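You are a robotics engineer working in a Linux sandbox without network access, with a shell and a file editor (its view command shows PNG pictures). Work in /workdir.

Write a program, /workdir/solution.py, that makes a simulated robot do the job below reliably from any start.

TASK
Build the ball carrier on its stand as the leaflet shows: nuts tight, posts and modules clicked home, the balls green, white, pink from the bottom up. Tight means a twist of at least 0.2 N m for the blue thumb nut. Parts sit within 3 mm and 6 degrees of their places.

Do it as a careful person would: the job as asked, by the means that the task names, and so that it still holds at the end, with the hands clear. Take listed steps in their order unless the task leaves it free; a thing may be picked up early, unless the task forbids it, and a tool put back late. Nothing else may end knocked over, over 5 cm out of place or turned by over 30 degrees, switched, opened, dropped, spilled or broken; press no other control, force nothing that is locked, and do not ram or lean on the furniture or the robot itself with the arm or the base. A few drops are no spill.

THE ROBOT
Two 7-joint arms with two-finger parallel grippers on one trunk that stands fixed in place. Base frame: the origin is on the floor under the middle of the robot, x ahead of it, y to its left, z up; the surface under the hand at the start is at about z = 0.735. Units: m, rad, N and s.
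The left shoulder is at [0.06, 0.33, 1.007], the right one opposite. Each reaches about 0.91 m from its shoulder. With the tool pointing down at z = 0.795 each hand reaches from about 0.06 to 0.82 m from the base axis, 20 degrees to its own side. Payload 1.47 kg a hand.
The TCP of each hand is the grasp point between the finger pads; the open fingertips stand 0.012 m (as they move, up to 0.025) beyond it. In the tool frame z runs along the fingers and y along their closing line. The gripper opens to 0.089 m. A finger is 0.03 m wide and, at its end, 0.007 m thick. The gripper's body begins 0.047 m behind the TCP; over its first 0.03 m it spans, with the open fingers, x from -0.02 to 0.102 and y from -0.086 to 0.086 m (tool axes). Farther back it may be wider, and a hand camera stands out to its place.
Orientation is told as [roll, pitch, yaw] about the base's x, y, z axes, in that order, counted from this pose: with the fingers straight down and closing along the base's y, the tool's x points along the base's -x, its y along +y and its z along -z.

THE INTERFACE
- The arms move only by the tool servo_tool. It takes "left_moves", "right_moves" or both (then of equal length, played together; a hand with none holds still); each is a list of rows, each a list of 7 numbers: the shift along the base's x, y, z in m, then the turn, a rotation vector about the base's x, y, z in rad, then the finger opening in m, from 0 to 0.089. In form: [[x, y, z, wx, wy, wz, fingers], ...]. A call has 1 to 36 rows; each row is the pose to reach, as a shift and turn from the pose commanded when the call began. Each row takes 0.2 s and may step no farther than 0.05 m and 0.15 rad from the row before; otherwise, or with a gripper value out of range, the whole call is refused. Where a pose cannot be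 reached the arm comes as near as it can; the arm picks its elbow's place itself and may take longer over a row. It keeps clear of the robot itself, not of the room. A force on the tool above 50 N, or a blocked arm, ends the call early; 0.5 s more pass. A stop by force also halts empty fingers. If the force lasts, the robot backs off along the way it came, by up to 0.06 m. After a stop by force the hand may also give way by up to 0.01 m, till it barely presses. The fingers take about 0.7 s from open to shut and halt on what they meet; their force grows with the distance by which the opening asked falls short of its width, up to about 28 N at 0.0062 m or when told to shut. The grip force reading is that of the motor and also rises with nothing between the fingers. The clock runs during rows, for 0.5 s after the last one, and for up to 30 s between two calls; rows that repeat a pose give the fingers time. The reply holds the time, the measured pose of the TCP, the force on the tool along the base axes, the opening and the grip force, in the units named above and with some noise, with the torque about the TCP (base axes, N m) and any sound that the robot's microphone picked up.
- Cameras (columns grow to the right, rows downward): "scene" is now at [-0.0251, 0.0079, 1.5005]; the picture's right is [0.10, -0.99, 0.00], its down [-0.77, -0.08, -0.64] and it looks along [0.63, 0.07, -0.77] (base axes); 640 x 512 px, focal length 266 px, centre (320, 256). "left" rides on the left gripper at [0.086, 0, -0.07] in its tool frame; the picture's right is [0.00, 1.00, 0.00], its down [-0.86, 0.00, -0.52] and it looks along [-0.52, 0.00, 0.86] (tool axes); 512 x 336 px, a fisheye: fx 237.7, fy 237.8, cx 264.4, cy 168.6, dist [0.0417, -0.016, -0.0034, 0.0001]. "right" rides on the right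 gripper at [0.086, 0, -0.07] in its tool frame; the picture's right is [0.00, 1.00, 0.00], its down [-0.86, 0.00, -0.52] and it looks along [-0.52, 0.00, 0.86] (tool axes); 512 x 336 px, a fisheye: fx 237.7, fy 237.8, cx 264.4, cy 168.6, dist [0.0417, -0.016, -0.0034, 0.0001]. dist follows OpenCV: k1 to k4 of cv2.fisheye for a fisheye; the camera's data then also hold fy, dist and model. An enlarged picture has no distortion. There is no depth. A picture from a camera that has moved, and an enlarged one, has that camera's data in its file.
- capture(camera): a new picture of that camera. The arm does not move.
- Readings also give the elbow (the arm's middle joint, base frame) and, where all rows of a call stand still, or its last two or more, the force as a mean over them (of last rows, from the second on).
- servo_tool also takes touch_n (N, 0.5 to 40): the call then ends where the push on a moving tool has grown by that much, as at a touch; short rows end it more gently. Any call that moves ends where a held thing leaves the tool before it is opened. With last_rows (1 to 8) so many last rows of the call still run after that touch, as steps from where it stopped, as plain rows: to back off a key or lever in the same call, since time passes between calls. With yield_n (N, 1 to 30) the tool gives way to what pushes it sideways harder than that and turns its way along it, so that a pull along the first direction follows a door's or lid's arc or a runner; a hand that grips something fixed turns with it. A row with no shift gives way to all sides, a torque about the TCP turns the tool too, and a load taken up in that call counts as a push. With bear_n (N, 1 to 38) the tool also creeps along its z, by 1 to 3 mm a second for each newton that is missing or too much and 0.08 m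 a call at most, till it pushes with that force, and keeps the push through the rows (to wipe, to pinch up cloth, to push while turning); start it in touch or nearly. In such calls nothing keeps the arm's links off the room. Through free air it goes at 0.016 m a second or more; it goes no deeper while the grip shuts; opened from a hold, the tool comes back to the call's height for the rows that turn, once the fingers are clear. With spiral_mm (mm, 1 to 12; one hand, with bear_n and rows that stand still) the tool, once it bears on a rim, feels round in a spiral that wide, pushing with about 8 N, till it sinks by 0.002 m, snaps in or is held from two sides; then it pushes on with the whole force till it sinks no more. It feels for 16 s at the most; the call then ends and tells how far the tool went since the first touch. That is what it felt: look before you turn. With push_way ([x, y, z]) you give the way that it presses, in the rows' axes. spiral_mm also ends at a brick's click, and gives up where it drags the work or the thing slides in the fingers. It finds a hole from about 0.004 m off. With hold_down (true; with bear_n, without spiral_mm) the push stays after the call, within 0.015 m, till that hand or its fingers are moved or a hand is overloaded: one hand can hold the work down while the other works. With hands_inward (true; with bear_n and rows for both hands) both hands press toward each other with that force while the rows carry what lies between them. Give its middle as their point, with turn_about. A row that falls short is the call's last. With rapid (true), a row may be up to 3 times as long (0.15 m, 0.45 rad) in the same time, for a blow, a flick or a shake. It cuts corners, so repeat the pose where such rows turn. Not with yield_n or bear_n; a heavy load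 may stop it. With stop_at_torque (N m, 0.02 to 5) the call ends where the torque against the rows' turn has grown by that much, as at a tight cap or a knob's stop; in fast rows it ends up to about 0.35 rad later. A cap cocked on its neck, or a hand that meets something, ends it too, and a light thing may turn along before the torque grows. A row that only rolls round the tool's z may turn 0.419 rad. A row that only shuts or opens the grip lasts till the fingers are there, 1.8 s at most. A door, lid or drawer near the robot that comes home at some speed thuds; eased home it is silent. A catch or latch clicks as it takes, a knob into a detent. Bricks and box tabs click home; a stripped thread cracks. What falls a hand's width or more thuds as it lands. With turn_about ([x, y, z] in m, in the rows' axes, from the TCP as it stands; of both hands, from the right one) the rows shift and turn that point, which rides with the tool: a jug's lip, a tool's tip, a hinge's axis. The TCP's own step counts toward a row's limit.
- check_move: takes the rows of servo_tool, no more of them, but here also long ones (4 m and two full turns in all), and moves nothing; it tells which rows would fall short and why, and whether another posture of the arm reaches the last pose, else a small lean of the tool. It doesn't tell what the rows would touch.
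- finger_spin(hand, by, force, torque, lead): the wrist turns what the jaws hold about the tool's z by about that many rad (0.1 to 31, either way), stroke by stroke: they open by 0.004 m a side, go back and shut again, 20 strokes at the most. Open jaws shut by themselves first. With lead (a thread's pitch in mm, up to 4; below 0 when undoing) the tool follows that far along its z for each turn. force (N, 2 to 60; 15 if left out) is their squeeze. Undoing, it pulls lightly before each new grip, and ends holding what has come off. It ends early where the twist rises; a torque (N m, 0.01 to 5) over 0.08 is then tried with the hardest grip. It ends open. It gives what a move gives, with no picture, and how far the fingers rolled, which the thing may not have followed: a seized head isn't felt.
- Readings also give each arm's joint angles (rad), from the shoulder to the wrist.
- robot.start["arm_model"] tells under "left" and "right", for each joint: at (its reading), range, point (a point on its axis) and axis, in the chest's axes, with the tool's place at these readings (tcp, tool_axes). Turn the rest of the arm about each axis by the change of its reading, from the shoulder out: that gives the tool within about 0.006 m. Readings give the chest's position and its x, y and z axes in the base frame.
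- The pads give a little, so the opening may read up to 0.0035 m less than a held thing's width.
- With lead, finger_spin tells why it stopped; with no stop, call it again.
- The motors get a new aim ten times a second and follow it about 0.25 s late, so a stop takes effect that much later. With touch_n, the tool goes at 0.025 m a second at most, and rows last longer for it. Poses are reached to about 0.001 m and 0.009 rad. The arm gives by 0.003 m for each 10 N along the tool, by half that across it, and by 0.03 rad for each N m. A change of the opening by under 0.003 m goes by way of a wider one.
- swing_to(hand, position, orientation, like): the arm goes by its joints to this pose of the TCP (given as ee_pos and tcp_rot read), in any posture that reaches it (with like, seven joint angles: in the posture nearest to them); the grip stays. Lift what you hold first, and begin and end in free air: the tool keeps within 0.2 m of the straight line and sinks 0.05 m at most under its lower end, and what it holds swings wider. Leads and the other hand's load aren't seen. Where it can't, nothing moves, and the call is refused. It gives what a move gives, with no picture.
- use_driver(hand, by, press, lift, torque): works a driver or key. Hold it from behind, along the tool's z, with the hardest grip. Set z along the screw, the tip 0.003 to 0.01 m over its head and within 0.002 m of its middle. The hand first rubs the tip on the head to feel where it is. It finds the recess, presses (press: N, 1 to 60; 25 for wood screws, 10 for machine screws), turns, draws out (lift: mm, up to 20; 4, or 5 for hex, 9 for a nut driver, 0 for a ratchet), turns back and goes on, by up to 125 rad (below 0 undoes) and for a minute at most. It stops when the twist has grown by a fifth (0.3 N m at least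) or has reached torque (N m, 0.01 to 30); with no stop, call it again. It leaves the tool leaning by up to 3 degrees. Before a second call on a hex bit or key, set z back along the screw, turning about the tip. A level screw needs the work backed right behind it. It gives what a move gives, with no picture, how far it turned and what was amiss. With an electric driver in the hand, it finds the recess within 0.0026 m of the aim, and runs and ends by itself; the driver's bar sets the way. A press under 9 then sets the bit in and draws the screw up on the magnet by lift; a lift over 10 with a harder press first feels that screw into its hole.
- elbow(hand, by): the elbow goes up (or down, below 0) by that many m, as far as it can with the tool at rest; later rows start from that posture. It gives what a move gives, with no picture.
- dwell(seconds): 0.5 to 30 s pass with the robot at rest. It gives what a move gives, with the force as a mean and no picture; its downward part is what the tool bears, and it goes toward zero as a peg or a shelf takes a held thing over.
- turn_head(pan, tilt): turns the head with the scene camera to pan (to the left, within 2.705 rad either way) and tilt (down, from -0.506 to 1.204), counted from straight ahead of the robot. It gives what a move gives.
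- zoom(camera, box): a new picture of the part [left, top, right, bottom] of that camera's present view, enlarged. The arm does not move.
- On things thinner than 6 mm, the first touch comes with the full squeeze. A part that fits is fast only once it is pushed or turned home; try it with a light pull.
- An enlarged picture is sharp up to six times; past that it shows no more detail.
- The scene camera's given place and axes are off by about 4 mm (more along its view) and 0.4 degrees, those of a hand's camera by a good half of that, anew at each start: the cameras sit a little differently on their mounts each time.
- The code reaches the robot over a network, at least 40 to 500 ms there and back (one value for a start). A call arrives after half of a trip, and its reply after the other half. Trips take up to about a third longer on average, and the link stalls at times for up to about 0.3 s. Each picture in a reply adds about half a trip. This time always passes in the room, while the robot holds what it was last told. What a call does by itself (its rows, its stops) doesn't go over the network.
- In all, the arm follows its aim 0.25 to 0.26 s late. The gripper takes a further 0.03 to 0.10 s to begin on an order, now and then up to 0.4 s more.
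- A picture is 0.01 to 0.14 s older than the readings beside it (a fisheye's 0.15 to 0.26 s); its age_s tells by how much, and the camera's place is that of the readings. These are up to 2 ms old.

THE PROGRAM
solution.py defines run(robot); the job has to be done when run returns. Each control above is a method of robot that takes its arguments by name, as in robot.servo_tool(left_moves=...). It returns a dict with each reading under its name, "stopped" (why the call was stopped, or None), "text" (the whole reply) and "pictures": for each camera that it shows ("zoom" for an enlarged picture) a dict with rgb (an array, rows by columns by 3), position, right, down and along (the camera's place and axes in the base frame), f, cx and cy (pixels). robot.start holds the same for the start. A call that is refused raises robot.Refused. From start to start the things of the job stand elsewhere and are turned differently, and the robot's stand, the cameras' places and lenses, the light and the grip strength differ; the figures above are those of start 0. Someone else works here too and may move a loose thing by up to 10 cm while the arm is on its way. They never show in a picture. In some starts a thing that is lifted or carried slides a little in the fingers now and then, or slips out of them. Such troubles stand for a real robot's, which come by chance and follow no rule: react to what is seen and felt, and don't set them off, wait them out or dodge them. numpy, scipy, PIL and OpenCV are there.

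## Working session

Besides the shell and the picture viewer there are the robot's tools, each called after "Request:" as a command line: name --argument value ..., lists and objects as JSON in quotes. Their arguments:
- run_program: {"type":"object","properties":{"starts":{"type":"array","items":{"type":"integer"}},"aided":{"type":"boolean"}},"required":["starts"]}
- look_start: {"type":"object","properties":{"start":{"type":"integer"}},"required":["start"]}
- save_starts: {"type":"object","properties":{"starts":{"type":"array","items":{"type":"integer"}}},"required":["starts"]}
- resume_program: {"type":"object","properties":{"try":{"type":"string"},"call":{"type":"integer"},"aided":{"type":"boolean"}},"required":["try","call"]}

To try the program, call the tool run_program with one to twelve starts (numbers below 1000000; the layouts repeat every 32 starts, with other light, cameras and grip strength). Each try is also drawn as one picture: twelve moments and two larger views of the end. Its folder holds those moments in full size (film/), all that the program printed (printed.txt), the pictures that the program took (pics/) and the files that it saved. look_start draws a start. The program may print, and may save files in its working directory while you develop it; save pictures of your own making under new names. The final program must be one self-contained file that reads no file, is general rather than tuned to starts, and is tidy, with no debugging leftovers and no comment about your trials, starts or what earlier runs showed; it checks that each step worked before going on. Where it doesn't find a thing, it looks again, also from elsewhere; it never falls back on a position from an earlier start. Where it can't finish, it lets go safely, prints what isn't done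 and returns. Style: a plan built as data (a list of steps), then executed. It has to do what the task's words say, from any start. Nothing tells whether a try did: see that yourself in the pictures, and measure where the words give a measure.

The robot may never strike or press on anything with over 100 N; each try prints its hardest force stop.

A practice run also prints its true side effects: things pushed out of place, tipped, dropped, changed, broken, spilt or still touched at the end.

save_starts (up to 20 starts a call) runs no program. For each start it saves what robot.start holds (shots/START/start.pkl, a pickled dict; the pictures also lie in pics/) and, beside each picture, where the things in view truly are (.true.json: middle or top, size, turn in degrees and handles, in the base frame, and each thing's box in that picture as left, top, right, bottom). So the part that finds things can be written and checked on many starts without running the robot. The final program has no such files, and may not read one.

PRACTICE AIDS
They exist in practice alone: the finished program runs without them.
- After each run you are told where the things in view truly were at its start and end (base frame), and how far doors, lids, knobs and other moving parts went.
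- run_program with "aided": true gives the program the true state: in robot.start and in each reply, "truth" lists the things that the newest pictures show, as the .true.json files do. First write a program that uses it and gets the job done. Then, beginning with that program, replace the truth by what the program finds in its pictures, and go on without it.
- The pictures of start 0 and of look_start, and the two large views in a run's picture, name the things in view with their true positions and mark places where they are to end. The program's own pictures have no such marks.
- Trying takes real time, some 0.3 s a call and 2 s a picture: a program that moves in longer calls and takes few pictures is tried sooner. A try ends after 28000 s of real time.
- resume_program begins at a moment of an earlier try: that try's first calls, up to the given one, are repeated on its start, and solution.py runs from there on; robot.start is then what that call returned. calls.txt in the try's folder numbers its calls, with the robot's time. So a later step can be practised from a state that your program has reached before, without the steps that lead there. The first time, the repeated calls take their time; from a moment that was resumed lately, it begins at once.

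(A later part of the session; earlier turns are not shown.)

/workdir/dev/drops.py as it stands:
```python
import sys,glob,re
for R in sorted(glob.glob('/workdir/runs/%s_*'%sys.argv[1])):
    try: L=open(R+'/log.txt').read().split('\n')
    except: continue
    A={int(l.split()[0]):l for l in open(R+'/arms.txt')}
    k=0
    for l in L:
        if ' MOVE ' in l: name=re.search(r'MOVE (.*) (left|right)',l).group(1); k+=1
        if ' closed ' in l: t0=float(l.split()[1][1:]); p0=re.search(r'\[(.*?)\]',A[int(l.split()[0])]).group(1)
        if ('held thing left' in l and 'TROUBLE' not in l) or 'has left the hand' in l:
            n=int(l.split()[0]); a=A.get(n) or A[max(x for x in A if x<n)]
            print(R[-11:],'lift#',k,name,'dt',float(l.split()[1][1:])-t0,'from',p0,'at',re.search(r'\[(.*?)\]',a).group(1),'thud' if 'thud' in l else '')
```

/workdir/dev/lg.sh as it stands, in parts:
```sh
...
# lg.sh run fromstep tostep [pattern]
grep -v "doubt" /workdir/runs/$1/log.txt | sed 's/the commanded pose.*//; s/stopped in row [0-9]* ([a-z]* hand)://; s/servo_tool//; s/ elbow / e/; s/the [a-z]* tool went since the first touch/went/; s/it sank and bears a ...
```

View /workdir/runs/023_start51/film.png

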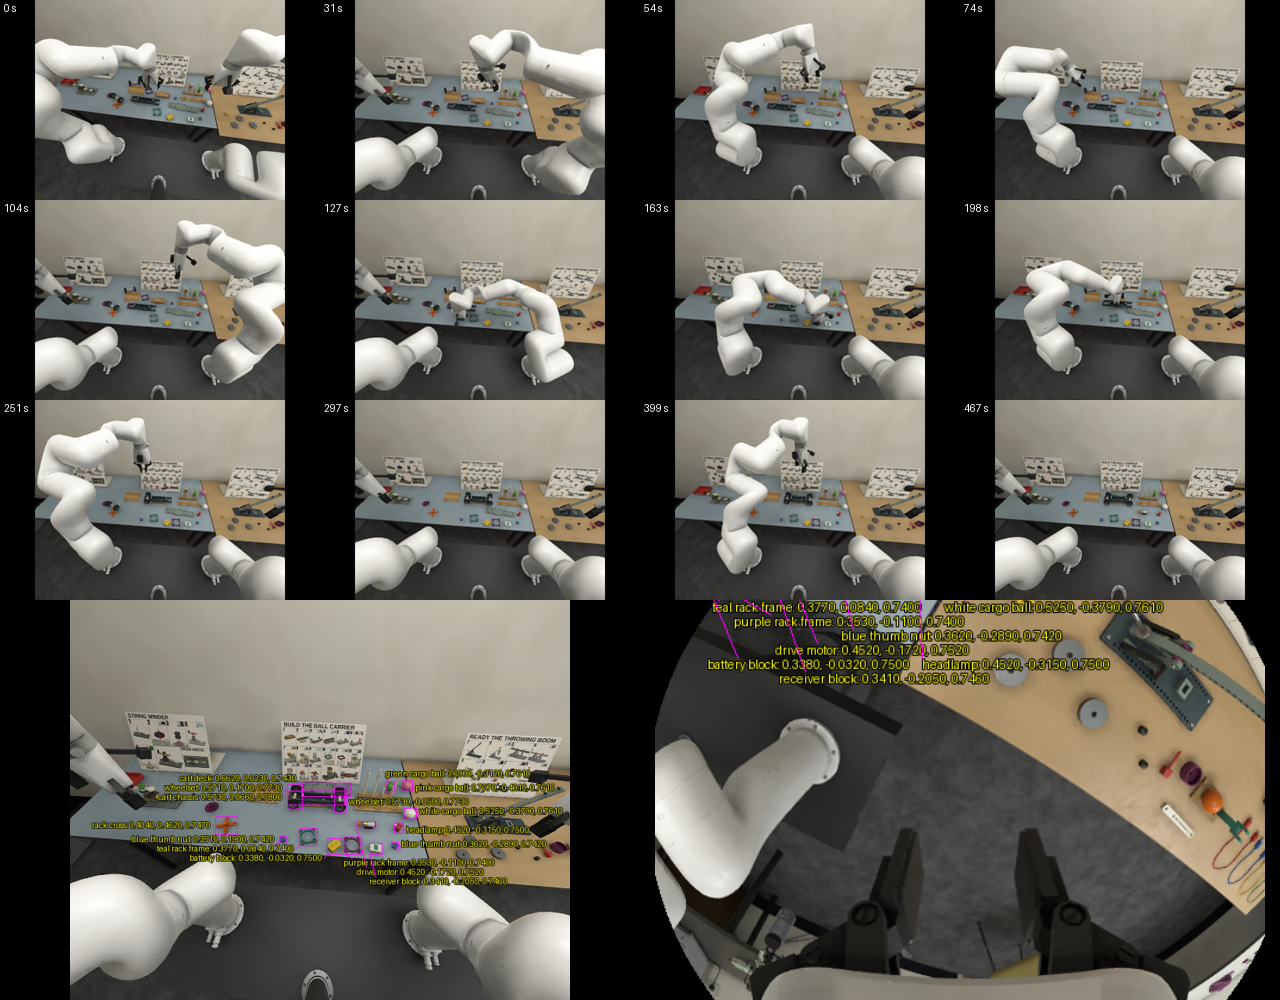

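```bash
cd /workdir && dev/lg.sh 023_start51 3 4 | sed 's/np.float64//g' | head -20; cat src/50_world.py
```

```text
129 t291 === STEP 3 deck real 296
133 t297 MOVE deck left 0 0.00 [455.5 -145.0 -0.0 y-97.1] to None (0, 180, 0, 0, (0.0), (5.0))
136 t305 inspect deck 0.93 [456.3 -146.4 -0.0 y-96.9] [455.5 -145.0 -0.0 y-97.1]
139 t311 closed 70.00 70.00 (21.30) (0.38 0.77 0.61) e(1.86 1.10 0.29)
140 t318    >   the held thing left the tool
140 t318 TROUBLE  the held thing left the tool; 
154 t347 examine deck (653.49 60.88 750.00) 3 0.84 [661.4 22.1 0.5 y-92.2] exam001
162 t383 examine deck (661.44 22.02 743.13) 3 0.87 [661.4 22.1 0.3 y-92.1 t-0.2,0.4] exam002
162 t383 found deck [661.4 22.1 0.0 y-92.1] False
162 t383 MOVE motor right 0 0.00 [736.5 -228.0 -0.0 y54.2] to [452.9 -184.9 -0.0 y0.0] (0, 90, 0, 0, (0.0), (10.0))
167 t408 inspect motor 0.68 [740.3 -230.2 -0.0 y54.8] [736.5 -228.0 -0.0 y54.2]
170 t415 closed 25.00 24.00 (21.10) (0.50 -0.35 -0.30) e(-0.75 -1.29 -1.14)
173 t425 review [452.8 -183.9 30.3 y0.1] kept 0.61 [453.5 -182.9 30.3 y0.1 t-0.3,0.0] slid 0.59 [453.4 -183.2 30.7 y0.2 t-0.9,0.5] 25.00
175 t428 above [452.8 -184.6 13.0 y0.1 t-0.3,0.0] [452.9 -184.9 -0.0 y0.0]
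176 t432    >   TOUCH
176 t432 lowered -0.10 [453.1 -185.5 -0.0 y0.1 t-0.3,0.0] (-0.50 0.50 0.00) (0.04 0.07 -0.01)
182 t443 TROUBLE no hand can bring the deck
184 t443 TROUBLE no hand can bring the deck
186 t443 TROUBLE no hand can bring the deck
188 t443 TROUBLE no hand can bring the deck
# ------------------------------------------------------- world and planning

LOOK_BACK = 0.07        # how far before a grasp the hand stops to look
LIFT = 0.03             # how far a part goes straight up before it travels
LET_GO = 0.007          # how much the jaws open to leave a part
MARGIN = 0.018          # what a travelling hand keeps from everything
SKIM = 0.003            # how high a part goes while it is drawn out from under another
CRUISE_Z = 0.825        # no empty hand travels lower
RANK_COST = dict.fromkeys(("post", *BALLS), 2.5)    # of each later grip of a part, where that is more than usual
HEIGHT_COST = 25        # how much longer a load's way counts for each metre that it could fall
CHEAP = 0.1             # costs that differ by less count as the same


class Trouble(Exception):
    """A move went wrong; it can be tried again after a fresh look round."""


@dataclass(eq=False)
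class Thing:
    name: str
    frame: np.ndarray
    state: str = "loose"        # or "fixed", "held", "lost", "built"
    examined: bool = False      # it was lost, and has been measured from several sides
    step: object = None         # of the plan, in which it was built in

    @property
    def shape(self):
        return SHAPES[self.name]

    @property
    def middle(self):
        return apply(self.frame, self.shape.middle)

    @property
    def skin(self):
        return apply(self.frame, self.shape.skin)

    @property
    def astray(self):
        """Whether it has fallen over, or onto something."""
        return self.examined and (tilt_of(self.frame) > 0.04 or lowest(self.shape, self.frame) > 2.5 * MM)


class World:
    """What is known to stand on the bench."""

    def __init__(self):
        self.things = []

    def named(self, name, state=None):
        return [thing for thing in self.things if thing.name == name and state in (None, thing.state)]

    def one(self, name):
        return self.named(name)[0]

    def standing(self, *left_out):
        return [thing for thing in self.things if thing.state not in ("held", "lost") and thing not in left_out]

    def others(self, *left_out):
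        return [(thing.shape, thing.frame) for thing in self.standing(*left_out)]

    def cloud(self, *left_out):
        return np.vstack([np.zeros((0, 3))] + [thing.skin for thing in self.standing(*left_out)])

    def vacant(self, name, frame, itself=None):
        """Whether a thing of that name could be at that pose without being, or being in, another."""
        body, middle = apply(frame, SHAPES[name].skin[::5]), apply(frame, SHAPES[name].middle)
        return all(other.shape.gap(other.frame, body, MM) > -6 * MM
                   and (other.name != name or length(other.middle - middle) > 0.015) for other in self.standing(itself))

    def built(self, step):
        """The part that stands on the carrier for a step of the plan, or None."""
        return next((thing for thing in self.things if thing.state == "built" and thing.step is step), None)

    def sockets(self):
        """The poses of posts in their holder."""
        return [self.one("post holder").frame @ pose([x * MM, 0, 0.015]) for x in HOLDER_X]


@dataclass(eq=False)
class Grasp:
    tool: np.ndarray        # in the part's frame
    width: float
    kind: tuple             # grasps of one kind differ only by a symmetry of the part
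    cost: float             # for a poor hold


def holds(name, grip, yaw, roll):
    """Ways to close on a grip: lean, the tool's axes, how far aside and how deep in mm, and a cost.

    A part that may fall over can also be taken from all round, and with the corner of a pad.
    """
    level = tool_axes(np.radians(yaw)) @ turn(np.radians([roll, 0, 0]))
    for lean in (0, -10, 10, -20, 20, -30, 30, -42, 42, -52, 52):
        axes = level @ turn(np.radians([0, lean, 0]))
        slope, steep = abs(axes[2, 0]), -axes[2, 2]
        too_low = grip.floor - (grip.middle[2] - grip.depth * steep - FINGER_HALF * slope)
        aside = np.clip(too_low / slope, 0, grip.play) if lean else 0
        depth = grip.depth - max(0, too_low - aside * slope) / steep
        if depth > 0:
            yield lean, axes, round(aside * np.sign(axes[2, 0]), 2), round(depth, 2), 0
    for lean in range(-170, 190, 10) if name in RESTS and not roll else ():
        axes = level @ turn(np.radians([0, lean, 0]))
        for depth, side in product((9, 6, 3), (0, -1, 1)):
            yield lean, axes, side * (FINGER_HALF - depth), depth, 3 + (9 - depth) ** 2 / 9 + 0.5 * abs(side)


@lru_cache(maxsize=None)
def grasps_of(name):
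    """All the ways to take a part."""
    result = []
    for rank, grip in enumerate(GRIPS[name]):
        tip = tip_reach(grip.width * MM) / MM
        for yaw, roll in product(grip.yaws, grip.rolls):
            family = (rank, yaw % (360 // FOLDS[name]) if name in FOLDS else 0, roll * (name != "wheelset"))
            for lean, axes, aside, depth, cost in holds(name, grip, yaw, roll):
                result.append(Grasp(pose((grip.middle + axes @ [aside, 0, depth - tip]) * MM, rotation=axes),
                                    grip.width * MM, (rank,) if name in BALLS else (*family, lean, aside, depth),
                                    RANK_COST.get(name, 0.4) * rank + cost))
    return result


def slant_cost(tools):
    """A cost for how far tools are from pointing down."""
    lean, roll = np.moveaxis(np.degrees(np.arcsin(np.clip(tools[..., 2, :2], -1, 1))), -1, 0)
    return np.where(tools[..., 2, 2] < -0.45, (lean / 16) ** 2 + (roll / 22) ** 2, np.inf)


def lowest(shape, frame):
    """How high above the bench a shape begins."""
    return (shape.skin @ frame[2, :3]).min() + frame[2, 3] - TABLE_Z


def clearance(arm, tool, opening, cloud, load=None, enough=0.02):
    """How far the hand, the forearm and a load (its shape and pose in the hand) keep from a cloud."""
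    gap = min(enough, apply(tool, HAND_BODY.hull)[:, 2].min() - TABLE_Z)
    gap = hand_shape(round(opening / MM)).gap(tool, cloud, gap)
    if load and gap > 0:
        gap = load[0].gap(tool @ load[1], cloud, min(gap, lowest(load[0], tool @ load[1])))
    posture = arm.posture(tool)
    tall = cloud[cloud[:, 2] > posture.wrist[2] - 0.09] - posture.wrist
    forearm = unit(posture.elbow - posture.wrist)
    beside = tall - np.clip(tall @ forearm, 0, FOREARM)[:, None] * forearm
    return min(gap, length(beside).min(initial=1) - FOREARM_RADIUS)


def around(cloud, point):
    """The part of a cloud that a hand working at the point could meet."""
    return cloud[length(cloud[:, :2] - point[:2]) < 0.15 + 1.5 * (cloud[:, 2] - TABLE_Z)]


def strain(arm, tools):
    """A cost for how near the arm comes to its limits at these poses; infinite beyond them."""
    postures = [arm.posture(tool) for tool in tools]
    other_arm = min(length((point - arm.shoulder * [1, -1, 1])[:2]) for point in (tools[0][:3, 3], postures[0].wrist))
    if other_arm < 0.27 or not all(posture.workable() for posture in postures):
        return np.inf
    failures = sum(length(tools[0][:3, 3] - tool[:3, 3]) < 0.03 and length(turn_between(tools[0], tool)) < 0.4
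                   for tool in arm.shunned)
    return 2 * failures + max(max(0, 1 - posture.slack / 0.035) ** 2 * 3 + max(0, abs(posture.roll - np.pi) - 2.3) * 2
                              + max(0, 0.45 - posture.bend) * 5 for posture in postures)


def crowding(gap):
    return (max(0, 6 * MM - gap) / (2.5 * MM)) ** 2


def blindness(tool, point, cloud):
    """A cost for what stands in the hand camera's line of sight to a point."""
    line = apply(tool, CAMERA[:3, 3]) - point
    tall = cloud[cloud[:, 2] > point[2] + 0.04] - point
    beside = tall - np.clip(tall @ line / (line @ line), 0, 1)[:, None] * line
    return 1 - length(beside).min(initial=0.012) / 0.012


def jaws_fit(grasp, tool, cloud):
    """Whether the closed fingers stay off the bench and off all other things."""
    jaws = jaws_shape(round(grasp.width / MM) + 1)
    return apply(tool, jaws.hull)[:, 2].min() > TABLE_Z + 0.5 * MM and jaws.gap(tool, cloud, MM) > 0.3 * MM


def headroom_cost(arm, tool, opening, cloud):
    """A cost for what keeps a hand from coming straight down to a pose."""
    rises = [rise for rise in (0.04, 0.09, 0.14, 0.19) if tool[2, 3] + rise < cloud[:, 2].max(initial=0) + 0.03]
    return 4 * any(clearance(arm, raised(arm, tool, tool[2, 3] + rise), opening, cloud, enough=6 * MM) < 5 * MM
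                   for rise in rises)


def way_out(thing, cloud):
    """The level shift that best frees a thing from what overhangs it, with a cost for that and for any rubbing."""
    def cost(shift):
        stations = [shift + UP * LIFT / 2, shift + UP * LIFT] + [shift * part + UP * SKIM for part in (0.5, 1) if shift.any()]
        rubbing = sum(np.maximum(0, -thing.shape.gaps(moved(thing.frame, at), cloud, 0)).sum() for at in stations)
        return 6 * np.tanh(rubbing / (0.02 if thing.examined else 0.004)) + shift.any() + 20 * length(shift)

    shifts = [np.zeros(3)]
    if cost(shifts[0]) > 1:
        shifts += [turn(UP * yaw)[:, 0] * far for far in (0.012, 0.025, 0.045) for yaw in np.arange(8) * np.pi / 4]
    return min(((shift, cost(shift)) for shift in shifts), key=lambda way: way[1])


def pick_cost(arm, thing, grasp, cloud, shift):
    """The cost of taking a thing in that way and out by that shift, and the opening with which to come down on it."""
    tool = thing.frame @ grasp.tool
    looking, lifted = backed(tool, LOOK_BACK), moved(tool, shift + UP * LIFT)
    cost = strain(arm, [tool, looking, lifted]) if jaws_fit(grasp, tool, cloud) else np.inf
    if cost == np.inf or hand_shape(round(grasp.width / MM) + 3).gap(tool, thing.skin, MM) < 0:
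        return np.inf, None
    if shift.any() and not jaws_fit(grasp, moved(tool, shift + UP * SKIM), cloud):
        return np.inf, None
    cost += blindness(looking, thing.middle if thing.examined else thing.frame[:3, 3], cloud)
    if thing.name == "post":
        cost += 4 * max(0, 1 - length(apply(inverse(thing.frame) @ looking, CAMERA[:3, 3])[:2]) / 0.045)
    best = np.inf, None
    for spare in (14 * MM, 8 * MM):
        opening = min(grasp.width + spare, OPEN)
        if clearance(arm, tool, opening, cloud, enough=2 * MM) > 1.2 * MM:
            gap = min(clearance(arm, at, opening, cloud, enough=6 * MM)
                      for at in (backed(tool, 5 * MM), backed(tool, 0.03), looking, lifted))
            if gap > 1.5 * MM:
                best = min(best, (cost + crowding(min(gap, (opening - grasp.width) / 2)), opening))
            if gap >= 6 * MM:
                break
    if best[1] is None:
        return best
    return best[0] + max(headroom_cost(arm, at, best[1], cloud) for at in (looking, lifted)), best[1]


def place_cost(arm, grasp, berth, cloud):
    """The cost of bringing a part, held in that way, down to a berth."""
    tool = berth.frame @ grasp.tool
    hover = moved(tool, UP * berth.hover)
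    if berth.spun and length(backed(grasp.tool, 0.1)[:2, 3]) + length(grasp.tool[:2, 3]) > MM:
        return np.inf
    cost = strain(arm, [tool, hover, backed(tool, LOOK_BACK)]) if jaws_fit(grasp, tool, cloud) else np.inf
    opening = min(grasp.width + LET_GO, OPEN)
    if cost == np.inf or clearance(arm, tool, opening, cloud, enough=MM) < 0.5 * MM:
        return np.inf
    poses = [moved(tool, UP * 5 * MM), hover, backed(tool, 0.025), backed(tool, LOOK_BACK)]
    poses += [moved(poses[0], rotation_vector=UP * yaw) for yaw in np.arange(1, 8 * berth.spun) * np.pi / 4]
    gap = min(clearance(arm, at, opening, cloud, enough=6 * MM) for at in poses)
    if gap < MM:
        return np.inf
    return (cost + crowding(gap) + 2.5 * blindness(hover, berth.frame[:3, 3], cloud)
            + headroom_cost(arm, hover, opening, cloud))


@dataclass
class Berth:
    """Where a part is let go, and from how far above it comes down."""
    frame: np.ndarray
    hover: float = 0.03
    spun: bool = False


@dataclass
class Move:
    arm: Arm
    thing: Thing
    pick: Grasp
    opening: float
    place: Grasp
    cost: float


class Picker:
    """The ways for these arms to take one thing out of a cloud, each worked out when first needed."""

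    def __init__(self, arms, thing, cloud):
        self.arms, self.thing, self.cloud = arms, thing, cloud
        self.round_thing = around(cloud, thing.middle)
        self.grasps = grasps_of(thing.name)
        self.tools = np.array([grasp.tool for grasp in self.grasps])
        self.shift, freeing = way_out(thing, self.round_thing)
        self.plain_costs = freeing + slant_cost(thing.frame @ self.tools) + [grasp.cost for grasp in self.grasps]
        self.picks = {}

    def best(self, berth=None, bound=np.inf):
        """The cheapest move under a bound that takes the thing and, if a berth is given, brings it there."""
        best, twins, places = None, {}, {}
        for grasp, slant in zip(self.grasps, slant_cost(berth.frame @ self.tools)) if berth else ():
            if slant < bound:
                twins.setdefault(grasp.kind, []).append((slant, grasp))
        least = {kind: min(slant for slant, _ in each) for kind, each in twins.items()}
        floors = self.plain_costs + [least.get(grasp.kind, np.inf) if berth else 0 for grasp in self.grasps]
        for index, arm in product(np.argsort(floors, kind="stable"), self.arms):
            pick, plain = self.grasps[index], self.plain_costs[index]
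            if floors[index] >= bound - CHEAP:
                break
            if plain + places.get((arm, pick.kind), [0])[0] >= bound - CHEAP:
                continue
            if (arm, pick) not in self.picks:
                self.picks[arm, pick] = pick_cost(arm, self.thing, pick, self.round_thing, self.shift)
            cost, opening = self.picks[arm, pick]
            if floors[index] + cost < bound:
                if (arm, pick.kind) not in places:
                    places[arm, pick.kind] = self.best_place(arm, twins[pick.kind], berth) if berth else (0, pick)
                total = plain + cost + places[arm, pick.kind][0]
                if total < bound:
                    place = places[arm, pick.kind][1] if berth else pick
                    best, bound = Move(arm, self.thing, pick, opening, place, total), total
        return best

    def best_place(self, arm, twins, berth):
        best, cloud = (np.inf, None), around(self.cloud, berth.frame[:3, 3])
        for slant, grasp in sorted(twins, key=lambda twin: twin[0]):
            if slant < best[0] - CHEAP:
                best = min(best, (slant + place_cost(arm, grasp, berth, cloud), grasp), key=lambda one: one[0])
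        return best


def raised(arm, tool, height):
    """The tool lifted to at least that height, and drawn in as far as the arm's reach asks for."""
    tool = moved(tool, UP * max(0, height - tool[2, 3]))
    inward = unit((arm.shoulder - tool[:3, 3]) * [1, 1, 0])
    for _ in range(30):
        if arm.posture(tool).slack > 0.005:
            break
        tool = moved(tool, 0.01 * inward)
    return tool


def route(arm, start, goal, roll, opening, cloud, load=None):
    """Poses that lead from start to goal, clear of the cloud and no higher than need be; or None.

    A load goes round things rather than high over them, but never out beyond all of them.
    """
    line = [start] + arm.sweep(start, goal, roll)
    ends = {0: start, len(line) - 1: goal}
    floor = max(end[2, 3] + LIFT - lowest(load[0], end @ load[1]) for end in (start, goal)) if load else CRUISE_Z
    heights = sorted({start[2, 3], goal[2, 3], *(floor + PACE * np.arange(-4, (1.3 - floor) / PACE))})
    across, lanes = PACE * unit(np.cross(UP, goal[:3, 3] - start[:3, 3])), 4 if load else 0
    inmost = np.min([cloud.min(0, initial=np.inf) + 0.06, start[:3, 3], goal[:3, 3]], 0)[:2] - MM
    first, last = ((place, 0, heights.index(end[2, 3])) for place, end in ends.items())
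    turning = 0.15 * length(turn_between(*line[:2]))

    @lru_cache(maxsize=None)
    def point(place, lane, level):
        return np.array([*line[place][:2, 3], heights[level]]) + across * lane

    @lru_cache(maxsize=None)
    def nearby(place):
        return near(cloud, line[place][:3, 3], 0.36)

    @lru_cache(maxsize=None)
    def station(place, lane, level):
        tool = moved(line[place], point(place, lane, level) - line[place][:3, 3])
        if (place, lane, level) not in (first, last):
            tool = raised(arm, tool, 0)
            too_low = heights[level] < min(floor, ends[place][2, 3] if place in ends and not lane else floor)
            if too_low or lane and any(tool[:2, 3] < inmost) or not arm.posture(tool).workable(0, -1):
                return tool, -np.inf
        return tool, clearance(arm, tool, opening, nearby(place), load, MARGIN)

    def stride(one, other):
        return length(point(*one) - point(*other)) + turning * abs(one[0] - other[0])

    def exposure(stop):
        return HEIGHT_COST * max(0, heights[stop[2]] - floor) if load else 0

    def passable(one, other):
        needed = min(0.6 * MARGIN, stride(one, other) / 2 + MM)
        for end in (first, last):
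            if one[:2] == other[:2] == end[:2]:
                needed = min(station(*end)[1] - 2 * MM, 4 * MM)
        return min(station(*one)[1], station(*other)[1]) >= needed

    queue, visited = [(0, 0, [first, first])], set()
    while queue:
        _, cost, path = heappop(queue)
        stop = path[-1]
        if stop in visited or not passable(*path[-2:]):
            continue
        if stop == last:
            return [station(*each)[0] for each in path[2:]]
        visited.add(stop)
        dread = 30 * (1 - station(*stop)[1] / MARGIN) + exposure(stop)
        for ahead, aside, rise in product((0, 1), (-1, 0, 1), (-1, 0, 1)):
            place, lane, level = onward = stop[0] + ahead, stop[1] + aside, stop[2] + rise
            if onward not in visited and place < len(line) and abs(lane) <= lanes and 0 <= level < len(heights):
                total = cost + stride(stop, onward) * (1 + dread)
                climb = abs(exposure(last) ** 2 - exposure(onward) ** 2) / (2 * HEIGHT_COST)
                heappush(queue, (total + 1.5 * stride(onward, last) + climb, total, path + [onward]))
    return None
```

```bash
cd /workdir && cat src/20_parts.py; cat dev/t8.py; cat dev/ex.py
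```

```text
# ------------------------------------------------------------------- parts
# Measures are in mm. Each frame has its origin under the part's middle; on the
# carrier, x runs from the bumper to the tail.

BOTH = (-1, 1)
SQUARE = [(x, y) for y in (26, -26) for x in (-26, 26)]      # the rack's posts, the far ones first
RACK_X = -20
STUDS_X = (-70, 70)
AXLES_X = (-110, 110)
HOLDER_X = (-69, -23, 23, 69)
BALLS = ("green ball", "white ball", "pink ball")


def ring_frame(colour, hole):
    return Shape([rod(colour, (0, 0, 5), 64.4, 10, bore=55)]
                 + [rod(colour, (x, y, 5), 18.5, 10, bore=hole) for x, y in SQUARE])


def ball(colour):
    return Shape([rod(colour, (0, 0, 26), 52, 52, rim=26)])


def module_marks(x, y, sockets):
    """The seam above a module's base plate, and the two sockets under it."""
    return ([block("shade", (side * x / 2, 0, 7.6), (0.8, y - 6, 0), degrees=(0, side * 90, 0)) for side in BOTH]
            + [block("shade", (0, side * y / 2, 7.6), (x - 6, 0.8, 0), degrees=(-side * 90, 0, 0)) for side in BOTH]
            + [rod("shade", (0, side * sockets, 0), 6.4, 0, "-z") for side in BOTH])


def post(x=0, z=0):
    return [rod("", (x, 0, z - 4.5), 8, 10), rod("cream", (x, 0, z + 35), 15.6, 70),
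            rod("cream", (x, 0, z + 111), 12.1, 82), rod("cream", (x, 0, z + 163.5), 7.4, 23, rim=1.5)]


SHAPES = {
    "chassis": Shape(
        [block("purple", (-136, 0, 11), (12, 54, 17), 2, 2), block("dark", (0, 0, 2), (164, 38, 4)),
         rod("not dark", (30.5, 0, 4), 13, 0)]
        + [block("dark", (0, side * 23, 12), (260, 8, 24)) for side in BOTH]
        + [rod("dark", (x, 0, 11), 14, 22) for x in STUDS_X]
        + [rod("not dark", (x, 0, 33.8), 7.8, 23.6, rim=0.8) for x in STUDS_X], 3.5),
    "wheelset": Shape(
        [rod("cream", (0, 0, 27.5), 14, 34, "y"), rod("", (0, 0, 27.5), 6, 116, "y")]
        + [rod("dark", (0, side * 48, 27.5), diameter, width, "y")
           for side in BOTH for diameter, width in ((55.6, 12), (51, 18.4))], 3),
    "deck": Shape(
        [block("grey", (0, 0, 5), (260, 54, 10), 4), block("grey", (RACK_X, 0, 5), (70, 70, 10), 4)]
        + [rod("dark", (x, side * 20, 10), 5.5, 0)
           for x in (-100, -90, -80, -70, -60, 60, 70, 80, 90) for side in BOTH]
        + [rod("dark", (RACK_X + x, y, 10), 9, 0) for x, y in SQUARE]
        + [rod("dark", (x, 0, 10), 9.3, 0) for x in STUDS_X]
        + [rod("dark", (x, side * y, 12.1), 6, 8.2, rim=1.5)
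           for x, y in ((-116, 8), (38, 16), (110, 12)) for side in BOTH], 3.5),
    "nut": Shape([rod("blue", (0, 0, 8.8), 26.2, 9.2, rim=0.3), rod("", (0, 0, 2.1), 15, 4.2),
                  rod("brass", (0, 0, 13.7), 12.15, 0), rod("not blue", (0, 0, 0), 8.8, 0, "-z")], 1.2),
    "headlamp": Shape([block("red", (0, 0, 18.8), (21.8, 29.7, 22.4), 2, 2), block("red", (0, 0, 3.8), (21.8, 29.7, 7.6), 1, 1),
                       rod("not red", (-14, 0, 18.9), 20.7, 6, "x"), rod("", (-18, 0, 18.9), 17.4, 2, "x")]
                      + module_marks(21.8, 29.7, 8), 1.6),
    "motor": Shape(
        [rod("white", (0, -7.3, 22.2), 23.8, 31.4, "y"), rod("brass", (0, 18.2, 22.2), 24.6, 19.6, "y"),
         rod("orange", (0, 47.3, 22.2), 23, 13.6, "y", rim=0.5), rod("", (0, 34, 22.2), 4, 14, "y"),
         rod("dark", (0, -25.3, 22.2), 20, 4.6, "y"), block("dark", (0, 0, 3.8), (23, 39, 7.6), 1, 1),
         block("", (0, 0, 10), (17, 35, 7))], 2),
    "battery": Shape([block("yellow", (0, 0, 12), (34, 52, 24), 1.5, 1.5)]
                     + [rod("yellow", (0, side * 12, 25), 6, 10, rim=2) for side in BOTH] + module_marks(34, 52, 16), 2),
    "receiver": Shape([block("pale", (0, 0, 11), (34, 48, 22), 1.5, 1.5),
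                       block("teal", (0, 0, 22), (24, 16, 0))] + module_marks(34, 48, 12), 2),
    "post": Shape(post(), 2),
    "teal frame": ring_frame("teal", 13.4),
    "purple frame": ring_frame("purple", 8.2),
    "green ball": ball("green"),
    "white ball": ball("white"),
    "pink ball": ball("pink"),
    "cross": Shape([rod("orange", (0, 0, 12), 17.7, 24, rim=2)]
                   + [rod("orange", (x, y, 3), 17.6, 6, bore=8.3) for x, y in SQUARE]
                   + [block("orange", (0, 0, 3), (65, 17.6, 6), degrees=UP * side * 45) for side in BOTH]),
    "stand": Shape([block("wood", (0, 0, 2), (151, 64.4, 4)), block("wood", (0, 0, 11), (110, 57.6, 22)),
                    rod("not wood", (-30, 0, 26.4), 6.6, 8.8, rim=1),
                    rod("not wood", (30, 0, 26.4), 13.2, 8.8, rim=1)]
                   + [rod("not wood", (a * 67, b * 20.2, 5), 7.1, 0) for a in BOTH for b in BOTH], 3),
    "post holder": Shape([block("wood", (0, 0, 7.5), (189.6, 32.3, 15))], 3),
    "ball tray": Shape([block("wood", (0, 0, 2), (230, 46, 4))]
                       + [rod("wood", (x, 0, 6), 34, 4, bore=27) for x in (-82, 0, 82)], 4),
    "wheel tray": Shape([block("wood", (0, 0, 2), (159.7, 123.7, 4))]
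                        + [block("wood", (x, side * 50, 6), (5, 22, 4))
                           for x in (-63, -25, 25, 63) for side in BOTH], 4),
    "gear": Shape([rod("purple", (0, 0, 5), 62, 10), rod("purple", (0, 0, 13), 22, 26)], 3),
    "leaflet": Shape([block("white", (76, 0, 131), (2, 420, 300), degrees=(0, 30, 0)),
                      block("", (112, 0, 60), (80, 410, 120))], 8),
}

SHAPES["full post holder"] = Shape(
    SHAPES["post holder"].solids + [solid for x in HOLDER_X for solid in post(x, 15)], 4)
LENS = solid_skin(rod("", (-16, 0, 18.9), 19, 4, "x"), 1.5 * MM)      # of the headlamp
LOOKS = {"post holder": "full post holder"}      # things that are best known by what they hold

# How often a thing looks the same in a full turn; 0 for one that is round.
FOLDS = {"chassis": 1, "deck": 1, "headlamp": 1, "motor": 1, "stand": 1, "leaflet": 1,
         "wheelset": 2, "battery": 2, "receiver": 2, "post holder": 2, "full post holder": 2,
         "ball tray": 2, "wheel tray": 2, "teal frame": 4, "purple frame": 4, "cross": 4}


# How a part that has fallen may lie, as turns from upright in degrees; the others stay upright.
UPRIGHT, FLIPPED, ON_SIDE, ON_END = (0, 0, 0), (180, 0, 0), (0, 90, 0), (90, 0, 0)
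RESTS = {
    "nut": (UPRIGHT, ON_SIDE, FLIPPED),
    "headlamp": (UPRIGHT, ON_SIDE, (0, -90, 0), ON_END, (-90, 0, 0), FLIPPED),
    "motor": (UPRIGHT, ON_SIDE, (0, -90, 0)),
    "battery": (UPRIGHT, ON_SIDE, ON_END, FLIPPED),
    "receiver": (UPRIGHT, ON_SIDE, ON_END, FLIPPED),
    "post": (ON_SIDE, (0, 70, 0), (0, 110, 0), (0, 40, 0)),
}


@lru_cache(maxsize=None)
def resting(name, rest):
    """The pose of a thing that lies in that way with its middle over the origin."""
    shape, axes = SHAPES[name], turn(np.radians(rest))
    return pose([*-(axes @ shape.middle)[:2], -(shape.skin @ axes[2]).min()], rotation=axes)


def straightened(name, frame):
    """The plainest of the poses at which a thing looks as it does at this one."""
    middle = SHAPES[name].middle
    if name in BALLS:
        return pose(apply(frame, middle) - middle)
    if name == "wheelset":
        return turned(frame, middle, frame[:3, 1] * np.arctan2(frame[2, 0], frame[2, 2]))
    if name not in FOLDS:
        return turned(frame, middle, frame[:3, 2] * np.arctan2(frame[2, 1], frame[2, 0]))
    return frame


def folds_of(name, frame):
    """How often a thing at that pose looks the same in a full turn about the vertical."""
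    return FOLDS.get(name, 0) if abs(frame[2, 2]) > 0.9 else 1


@dataclass(frozen=True)
class Grip:
    """Where the jaws take a part; measures are in mm in its frame, angles in degrees."""
    middle: tuple           # of the contact
    width: float
    depth: float            # of the fingertips beyond the middle
    floor: float            # no corner of a finger goes lower
    yaws: tuple             # of the tool; at 0 the jaws close along y
    rolls: tuple = (0,)     # about an axis round which the contact is the same
    play: float = 9         # how far the jaws may be off the middle, sideways


ALONG_Y, ALONG_X, ANY_WAY = (0, 180), (90, 270), tuple(range(0, 360, 15))
GRIPS = {
    "chassis": [Grip((x, 0, 14), 54, depth, 3, ALONG_Y) for depth in (10, 3) for x in (-5, -25, 15)],
    "wheelset": [Grip((0, 0, 27.5), 14, 5.5, 14, ALONG_X, (0, -15, 15, -30, 30, -45, 45))],
    "deck": [Grip((x, 0, 6.5), width, 5, 1.3, ALONG_Y) for x, width in ((-1, 70), (-22, 70), (35, 54))],
    "nut": [Grip((0, 0, 8.8), 26, 5.8, 2.5, ANY_WAY)],
    "headlamp": [Grip((0, 0, 18), 29.7, 12, 4, ALONG_Y), Grip((-4.05, 0, 18), 29.9, 10, 4, ALONG_X)],
    "motor": [Grip((0, 3, 22), 24, 10, 10, ALONG_X)]
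    + [Grip((0, y, 22), 24, 4.5, 12, ALONG_X, (0, -14, 14, -28, 28)) for y in (3, -14, 20, 38)]
    + [Grip((0, 13.25, 22.2), 81.7, 7, 5, ALONG_Y)],
    "battery": [Grip((0, 0, 14), 52, 10, 3, ALONG_Y), Grip((0, 0, 14), 34, 10, 3, ALONG_X)],
    "receiver": [Grip((0, 0, 13), 48, 9, 3, ALONG_Y), Grip((0, 0, 13), 34, 9, 3, ALONG_X)],
    "post": [Grip((0, 0, z), width, 20, 0, ANY_WAY) for z, width in ((130, 12), (95, 12), (52, 15.6))],
    "cross": [Grip((0, 0, 16), 17.7, 8, 7.5, ANY_WAY)],
    **{f"{colour} frame": [Grip((0, 0, 6.5), 64.4, 5, 1.3, ALONG_Y + ALONG_X, play=1)]
       for colour in ("teal", "purple")},
    **{name: [Grip((0, 0, 26), 52, depth, 3, ANY_WAY, (0, -18, 18)) for depth in (8, 4)] for name in BALLS},
}
# offline planner check on true layouts
exec(open('/workdir/dev/t6.py').read().split("if __name__")[0])
STANDS={0:(611,105),1:(610,207),2:(574,109),3:(528,63),4:(619,160),5:(516,14),6:(672,55),7:(516,58),9:(567,119),11:(627,53),13:(571,152),14:(529,174),15:(677,118),17:(585,108),18:(523,108),8:(522,210)}
class FakeArm(Arm):
    def __init__(s,side): s.side=side; s.sign=1 if side=='left' else -1; s.shoulder=np.array([0.06,s.sign*0.33,1.007]); s.shunned=[]
class FakeView:
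    def __init__(s,c): s.c=c
    def shows(s,p): return np.ones(p.shape[:-1],bool)
    def over_bench(s,p): return s.sample(0,p,0)>0
    def sample(s,col,p,b): return ((p[...,0]>s.c[0]-0.265)&(p[...,1]>s.c[1]-0.44)).astype(float)
def layout(k):
    fs=sorted(glob.glob('/workdir/runs/0[12]*_start%d/world00.pkl'%k)+glob.glob('/workdir/runs/0[2-9]*_start%d/world00.pkl'%(k+32)))
    if fs and fs[-1]>'/workdir/runs/017':
        w=World(); w.things+=[Thing(*t) for t in pickle.load(open(fs[-1],'rb'))]
        return w,FakeView(w.one('stand').frame[:3,3])
    w=World(); c=np.array([*STANDS[k],735])*MM
    for n,d,yaw in (('stand',(0,0),-90),('post holder',(58,-300),90),('ball tray',(-10,-300),90),('wheel tray',(33,274),90),('gear',(-77,505),0),('leaflet',(148,10),0),('leaflet',(148,800),0)):
        w.things.append(Thing(n,pose(c+np.array([*d,0])*MM,np.radians(yaw)),'fixed'))
    for x in (-69,-23,23,69): w.things.append(Thing('post',w.one('post holder').frame@pose([x*MM,0,0.015])))
    for n,ts in truth(k).items():
        for t in ts:
            if n not in SHAPES: continue
            yaw=np.radians(t['yaw']); p=np.array(t['centre'])-turn(UP*yaw)@SHAPES[n].middle; p[2]=max(0.735,p[2]) if n=='wheelset' or 'ball' in n else 0.735
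            w.things.append(Thing(n,pose(p,yaw)))
    return w,FakeView(c)
def log(*a): pass
if __name__=='__main__':
  arms=[FakeArm('left'),FakeArm('right')]
  for k in map(int,sys.argv[1].split(',')):
    w,view=layout(k); out=[]; T0=time.time(); P=Planner(w,arms)
    for st in PLAN:
        t0=time.time()
        for tries in range(8):
            try: move,spot=P.next_move(st,view)
            except Trouble as e: out.append('%s:NONE'%st.part); move=None; break
            if spot is None: break
            out.append('<%s %s%d/%.1f to %d,%d>'%(move.thing.name,move.arm.side[0],round(np.degrees(np.arcsin((move.thing.frame@move.pick.tool)[2,0]))),move.cost,*(spot[:2,3]*1e3))); move.thing.frame=spot
        th=move.thing if move else w.named(st.part,'loose')[0]
        if move:
            a=move.arm; berth=st.berth(w)
            s=moved(th.frame@move.pick.tool,UP*LIFT); g=moved(berth.frame@move.place.tool,UP*berth.hover)
            r=route(a,s,g,None,move.pick.width,w.cloud(th),(th.shape,inverse(move.pick.tool)))
            if move.cost>1.5 or not r: out.append('%s:%s%d/%.1f%s'%(st.part[:6],a.side[0],round(np.degrees(np.arcsin((move.thing.frame@move.pick.tool)[2,0]))),move.cost,'' if r else ' NOROUTE'))
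        th.frame=st.target(w); th.state='built'; th.step=st
        if time.time()-t0>10: out.append('[%s %.0fs]'%(st.part[:4],time.time()-t0))
    print(k,' '.join(out),'%.0fs'%(time.time()-T0),flush=True)
exec(open('/workdir/dev/dl.py').read())
def exam(run,k):
    d=pickle.load(open('/workdir/runs/%s/exam%03d.pkl'%(run,k),'rb')); w=World(); w.things+=[Thing(*t) for t in d['world']]
    return d['name'],d['point'],w,[mkview(s) for s in d['views']]
def crop(v,point,r,im,size=330):
    c=v.project(point); h=int(r/v.pixel_size(point)); s=im.shape[0]/v.rgb.shape[0]
    return cv2.resize(cv2.getRectSubPix(im,(int(2*h*s),int(2*h*s)),tuple(map(float,c*s))),(size,size),interpolation=cv2.INTER_AREA)
def fieldim(v,c): return cv2.cvtColor((np.clip(v.field(c),0,1)*255).astype(np.uint8),cv2.COLOR_GRAY2BGR)
def rawim(v): return np.ascontiguousarray(np.asarray(v.picture['rgb'])[...,::-1]).astype(np.uint8)
```

```bash
cd /workdir && python dev/drops.py 023; for s in 34 38 42 46 47; do echo "--- $s"; grep -E "DROP|LOOSE|TROUBLE|STEP" runs/023_start$s/log.txt | sed 's/np.float64//g; s/real [0-9]*//; s/the commanded pose.*//' | cut -c1-130 | awk '{k=$0; sub(/^[0-9]+ t[0-9]+ /,"",k); if(k!=p) print; p=k}' | grep -v STEP | head -40; done
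```

```text
023_start36 lift# 2 deck dt 2.0 from 0.5235, 0.0463, 0.7558 at 0.5226, 0.0544, 0.8071 
023_start36 lift# 18 battery dt 7.0 from 0.5161, 0.1314, 0.7614 at 0.5332, 0.1557, 0.8275 
023_start37 lift# 21 purple frame dt 5.0 from 0.3267, 0.1906, 0.7561 at 0.413, 0.1979, 0.785 
023_start37 lift# 27 cross dt 8.0 from 0.4648, 0.3487, 0.7691 at 0.5967, 0.1863, 0.8471 
023_start38 lift# 3 deck dt 4.0 from 0.5758, -0.0295, 0.756 at 0.5547, -0.0015, 0.8085 
023_start38 lift# 11 nut dt 5.0 from 0.4264, 0.3149, 0.7634 at 0.5994, 0.1517, 0.8445 
023_start38 lift# 16 motor dt 2.0 from 0.4926, -0.3327, 0.7723 at 0.5067, -0.2847, 0.8023 
023_start42 lift# 3 receiver dt 4.0 from 0.7052, 0.0973, 0.7625 at 0.5206, 0.0428, 0.7925 
023_start42 lift# 15 wheelset dt 5.0 from 0.4427, 0.4326, 0.7816 at 0.5092, 0.2877, 0.8108 
023_start44 lift# 2 nut dt 8.0 from 0.5848, 0.1366, 0.7636 at 0.3038, 0.1898, 0.7906 
023_start44 lift# 2 nut dt 12.0 from 0.5848, 0.1366, 0.7636 at 0.3039, 0.1897, 0.7748 
023_start47 lift# 12 battery dt 4.0 from 0.4514, -0.1805, 0.7629 at 0.4816, -0.1454, 0.7927 
023_start47 lift# 15 receiver dt 8.0 from 0.5019, -0.3162, 0.7651 at 0.565, 0.0091, 0.7952 
023_start51 lift# 6 deck dt 7.0 from 0.4568, -0.1446, 0.7559 at 0.6306, 0.0417, 0.8539 
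--- 34
96 t210 DROP chassis 11 [494.2 126.9 45.0 y-89.1]
97 t214 TROUBLE test drop
196 t442 DROP nut 18 [583.7 147.8 80.0 y-121.2 t-0.0,0.1]
197 t448 TROUBLE test drop
277 t1011 TROUBLE the headlamp lies otherwise than was planned for
349 t1168 TROUBLE the headlamp is not at its place
387 t1272 TROUBLE the deck could not be measured
468 t1523 TROUBLE the headlamp is nowhere to be seen
703 t2224 TROUBLE the deck could not be measured
819 t2438 DROP motor 28 [566.9 -18.9 78.7 y-90.7]
820 t2446 TROUBLE test drop
859 t2605 TROUBLE the motor is nowhere to be seen
909 t2738 TROUBLE no hand can bring the motor
933 t2784 TROUBLE the deck could not be measured
--- 38
65 t136 TROUBLE the jaws did not close on the deck
78 t161 TROUBLE stopped in row 9 (left hand): the held thing left the tool; 
106 t240 TROUBLE the headlamp lies otherwise than was planned for
231 t483 TROUBLE stopped in row 23 (left hand): the held thing left the tool; 
306 t781 TROUBLE no hand can bring the nut
385 t941 TROUBLE stopped in row 9 (right hand): the held thing left the tool; 
505 t1194 DROP post 12 [669.2 -149.5 39.6 y-60.3 t-1.0,0.7]
506 t1198 TROUBLE test drop
609 t1424 DROP purple frame 24 [573.7 29.0 125.8 y-110.7 t1.8,1.8]
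610 t1434 TROUBLE test drop
689 t1622 DROP pink ball 29 [579.7 128.9 151.7 y-111.9 t3.6,0.6]
690 t1635 TROUBLE test drop
722 t1698 TROUBLE the pink ball is nowhere to be seen
--- 42
61 t126 TROUBLE the receiver is not where it was
81 t173 TROUBLE stopped in row 19 (left hand): the held thing left the tool; 
124 t277 TROUBLE stopped in row 6 (left hand): the force on the tool passed its limit at 60 N (the readings are from after the sto
180 t380 TROUBLE the chassis could not be measured
249 t502 DROP wheelset 10 [607.6 431.6 32.0 y17.4 t-1.3,-0.6]
250 t505 TROUBLE test drop
343 t722 TROUBLE the wheelset is nowhere to be seen
564 t1260 TROUBLE the chassis could not be measured
619 t1361 TROUBLE stopped in row 16 (left hand): the held thing left the tool; 
660 t1451 TROUBLE the chassis could not be measured
677 t1485 TROUBLE the wheelset lies otherwise than was planned for
701 t1522 TROUBLE the chassis could not be measured
718 t1556 TROUBLE the wheelset lies otherwise than was planned for
743 t1601 TROUBLE the chassis could not be measured
795 t1717 TROUBLE the chassis could not be measured
833 t1822 TROUBLE the deck lies otherwise than was planned for
851 t1855 TROUBLE the chassis could not be measured
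885 t1954 TROUBLE the deck lies otherwise than was planned for
897 t1975 DROP deck 28 [647.0 133.4 93.5 y-84.9 t0.8,0.2]
898 t1982 TROUBLE test drop
914 t2027 TROUBLE the battery lies otherwise than was planned for
940 t2080 TROUBLE the wheelset lies otherwise than was planned for
966 t2132 TROUBLE the receiver is not where it was
999 t2215 TROUBLE no hand can bring the deck
--- 46
46 t102 DROP nut 19 [369.0 51.7 30.1 y-18.2]
47 t107 TROUBLE test drop
145 t308 DROP deck 20 [334.0 79.0 97.0 y168.7 t-0.1,-0.2]
146 t315 TROUBLE test drop
165 t359 DROP deck 9 [328.2 109.5 48.2 y-176.0 t-0.1,-4.8]
166 t362 TROUBLE test drop
192 t437 TROUBLE the deck lies otherwise than was planned for
229 t517 DROP deck 27 [611.3 329.7 84.0 y-61.5 t2.2,0.1]
230 t525 TROUBLE test drop
364 t1096 DROP motor 14 [530.2 50.3 86.7 y-90.8]
365 t1100 TROUBLE test drop
434 t1344 TROUBLE the motor is nowhere to be seen
945 t3349 DROP battery 18 [439.9 113.9 61.7 y19.4 t-0.1,-0.0]
946 t3354 TROUBLE test drop
1019 t3502 LOOSE post
1036 t3534 DROP post 28 [549.3 152.8 111.2 y-91.1]
1037 t3545 TROUBLE test drop
1076 t3671 LOOSE post
1123 t3768 LOOSE post
1132 t3784 TROUBLE the post is not at its place
1152 t3864 TROUBLE no hand can bring the post
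--- 47
187 t535 TROUBLE the nut is not where it was
206 t580 DROP nut 4 [769.0 77.3 30.0 y-71.3 t-0.4,0.7]
207 t583 TROUBLE test drop
221 t613 TROUBLE no hand can bring the nut
289 t737 LOOSE motor
307 t778 TROUBLE stopped in row 11 (left hand): the held thing left the tool; 
326 t826 DROP battery 4 [499.2 -159.0 30.1 y156.1 t-0.1,-0.3]
327 t829 TROUBLE test drop
377 t937 TROUBLE stopped in row 28 (right hand): the held thing left the tool; 
437 t1076 DROP post 18 [756.0 -17.6 95.8 y-109.1 t-0.3,1.8]
438 t1084 TROUBLE test drop
496 t1224 TROUBLE no hand can bring the post
```

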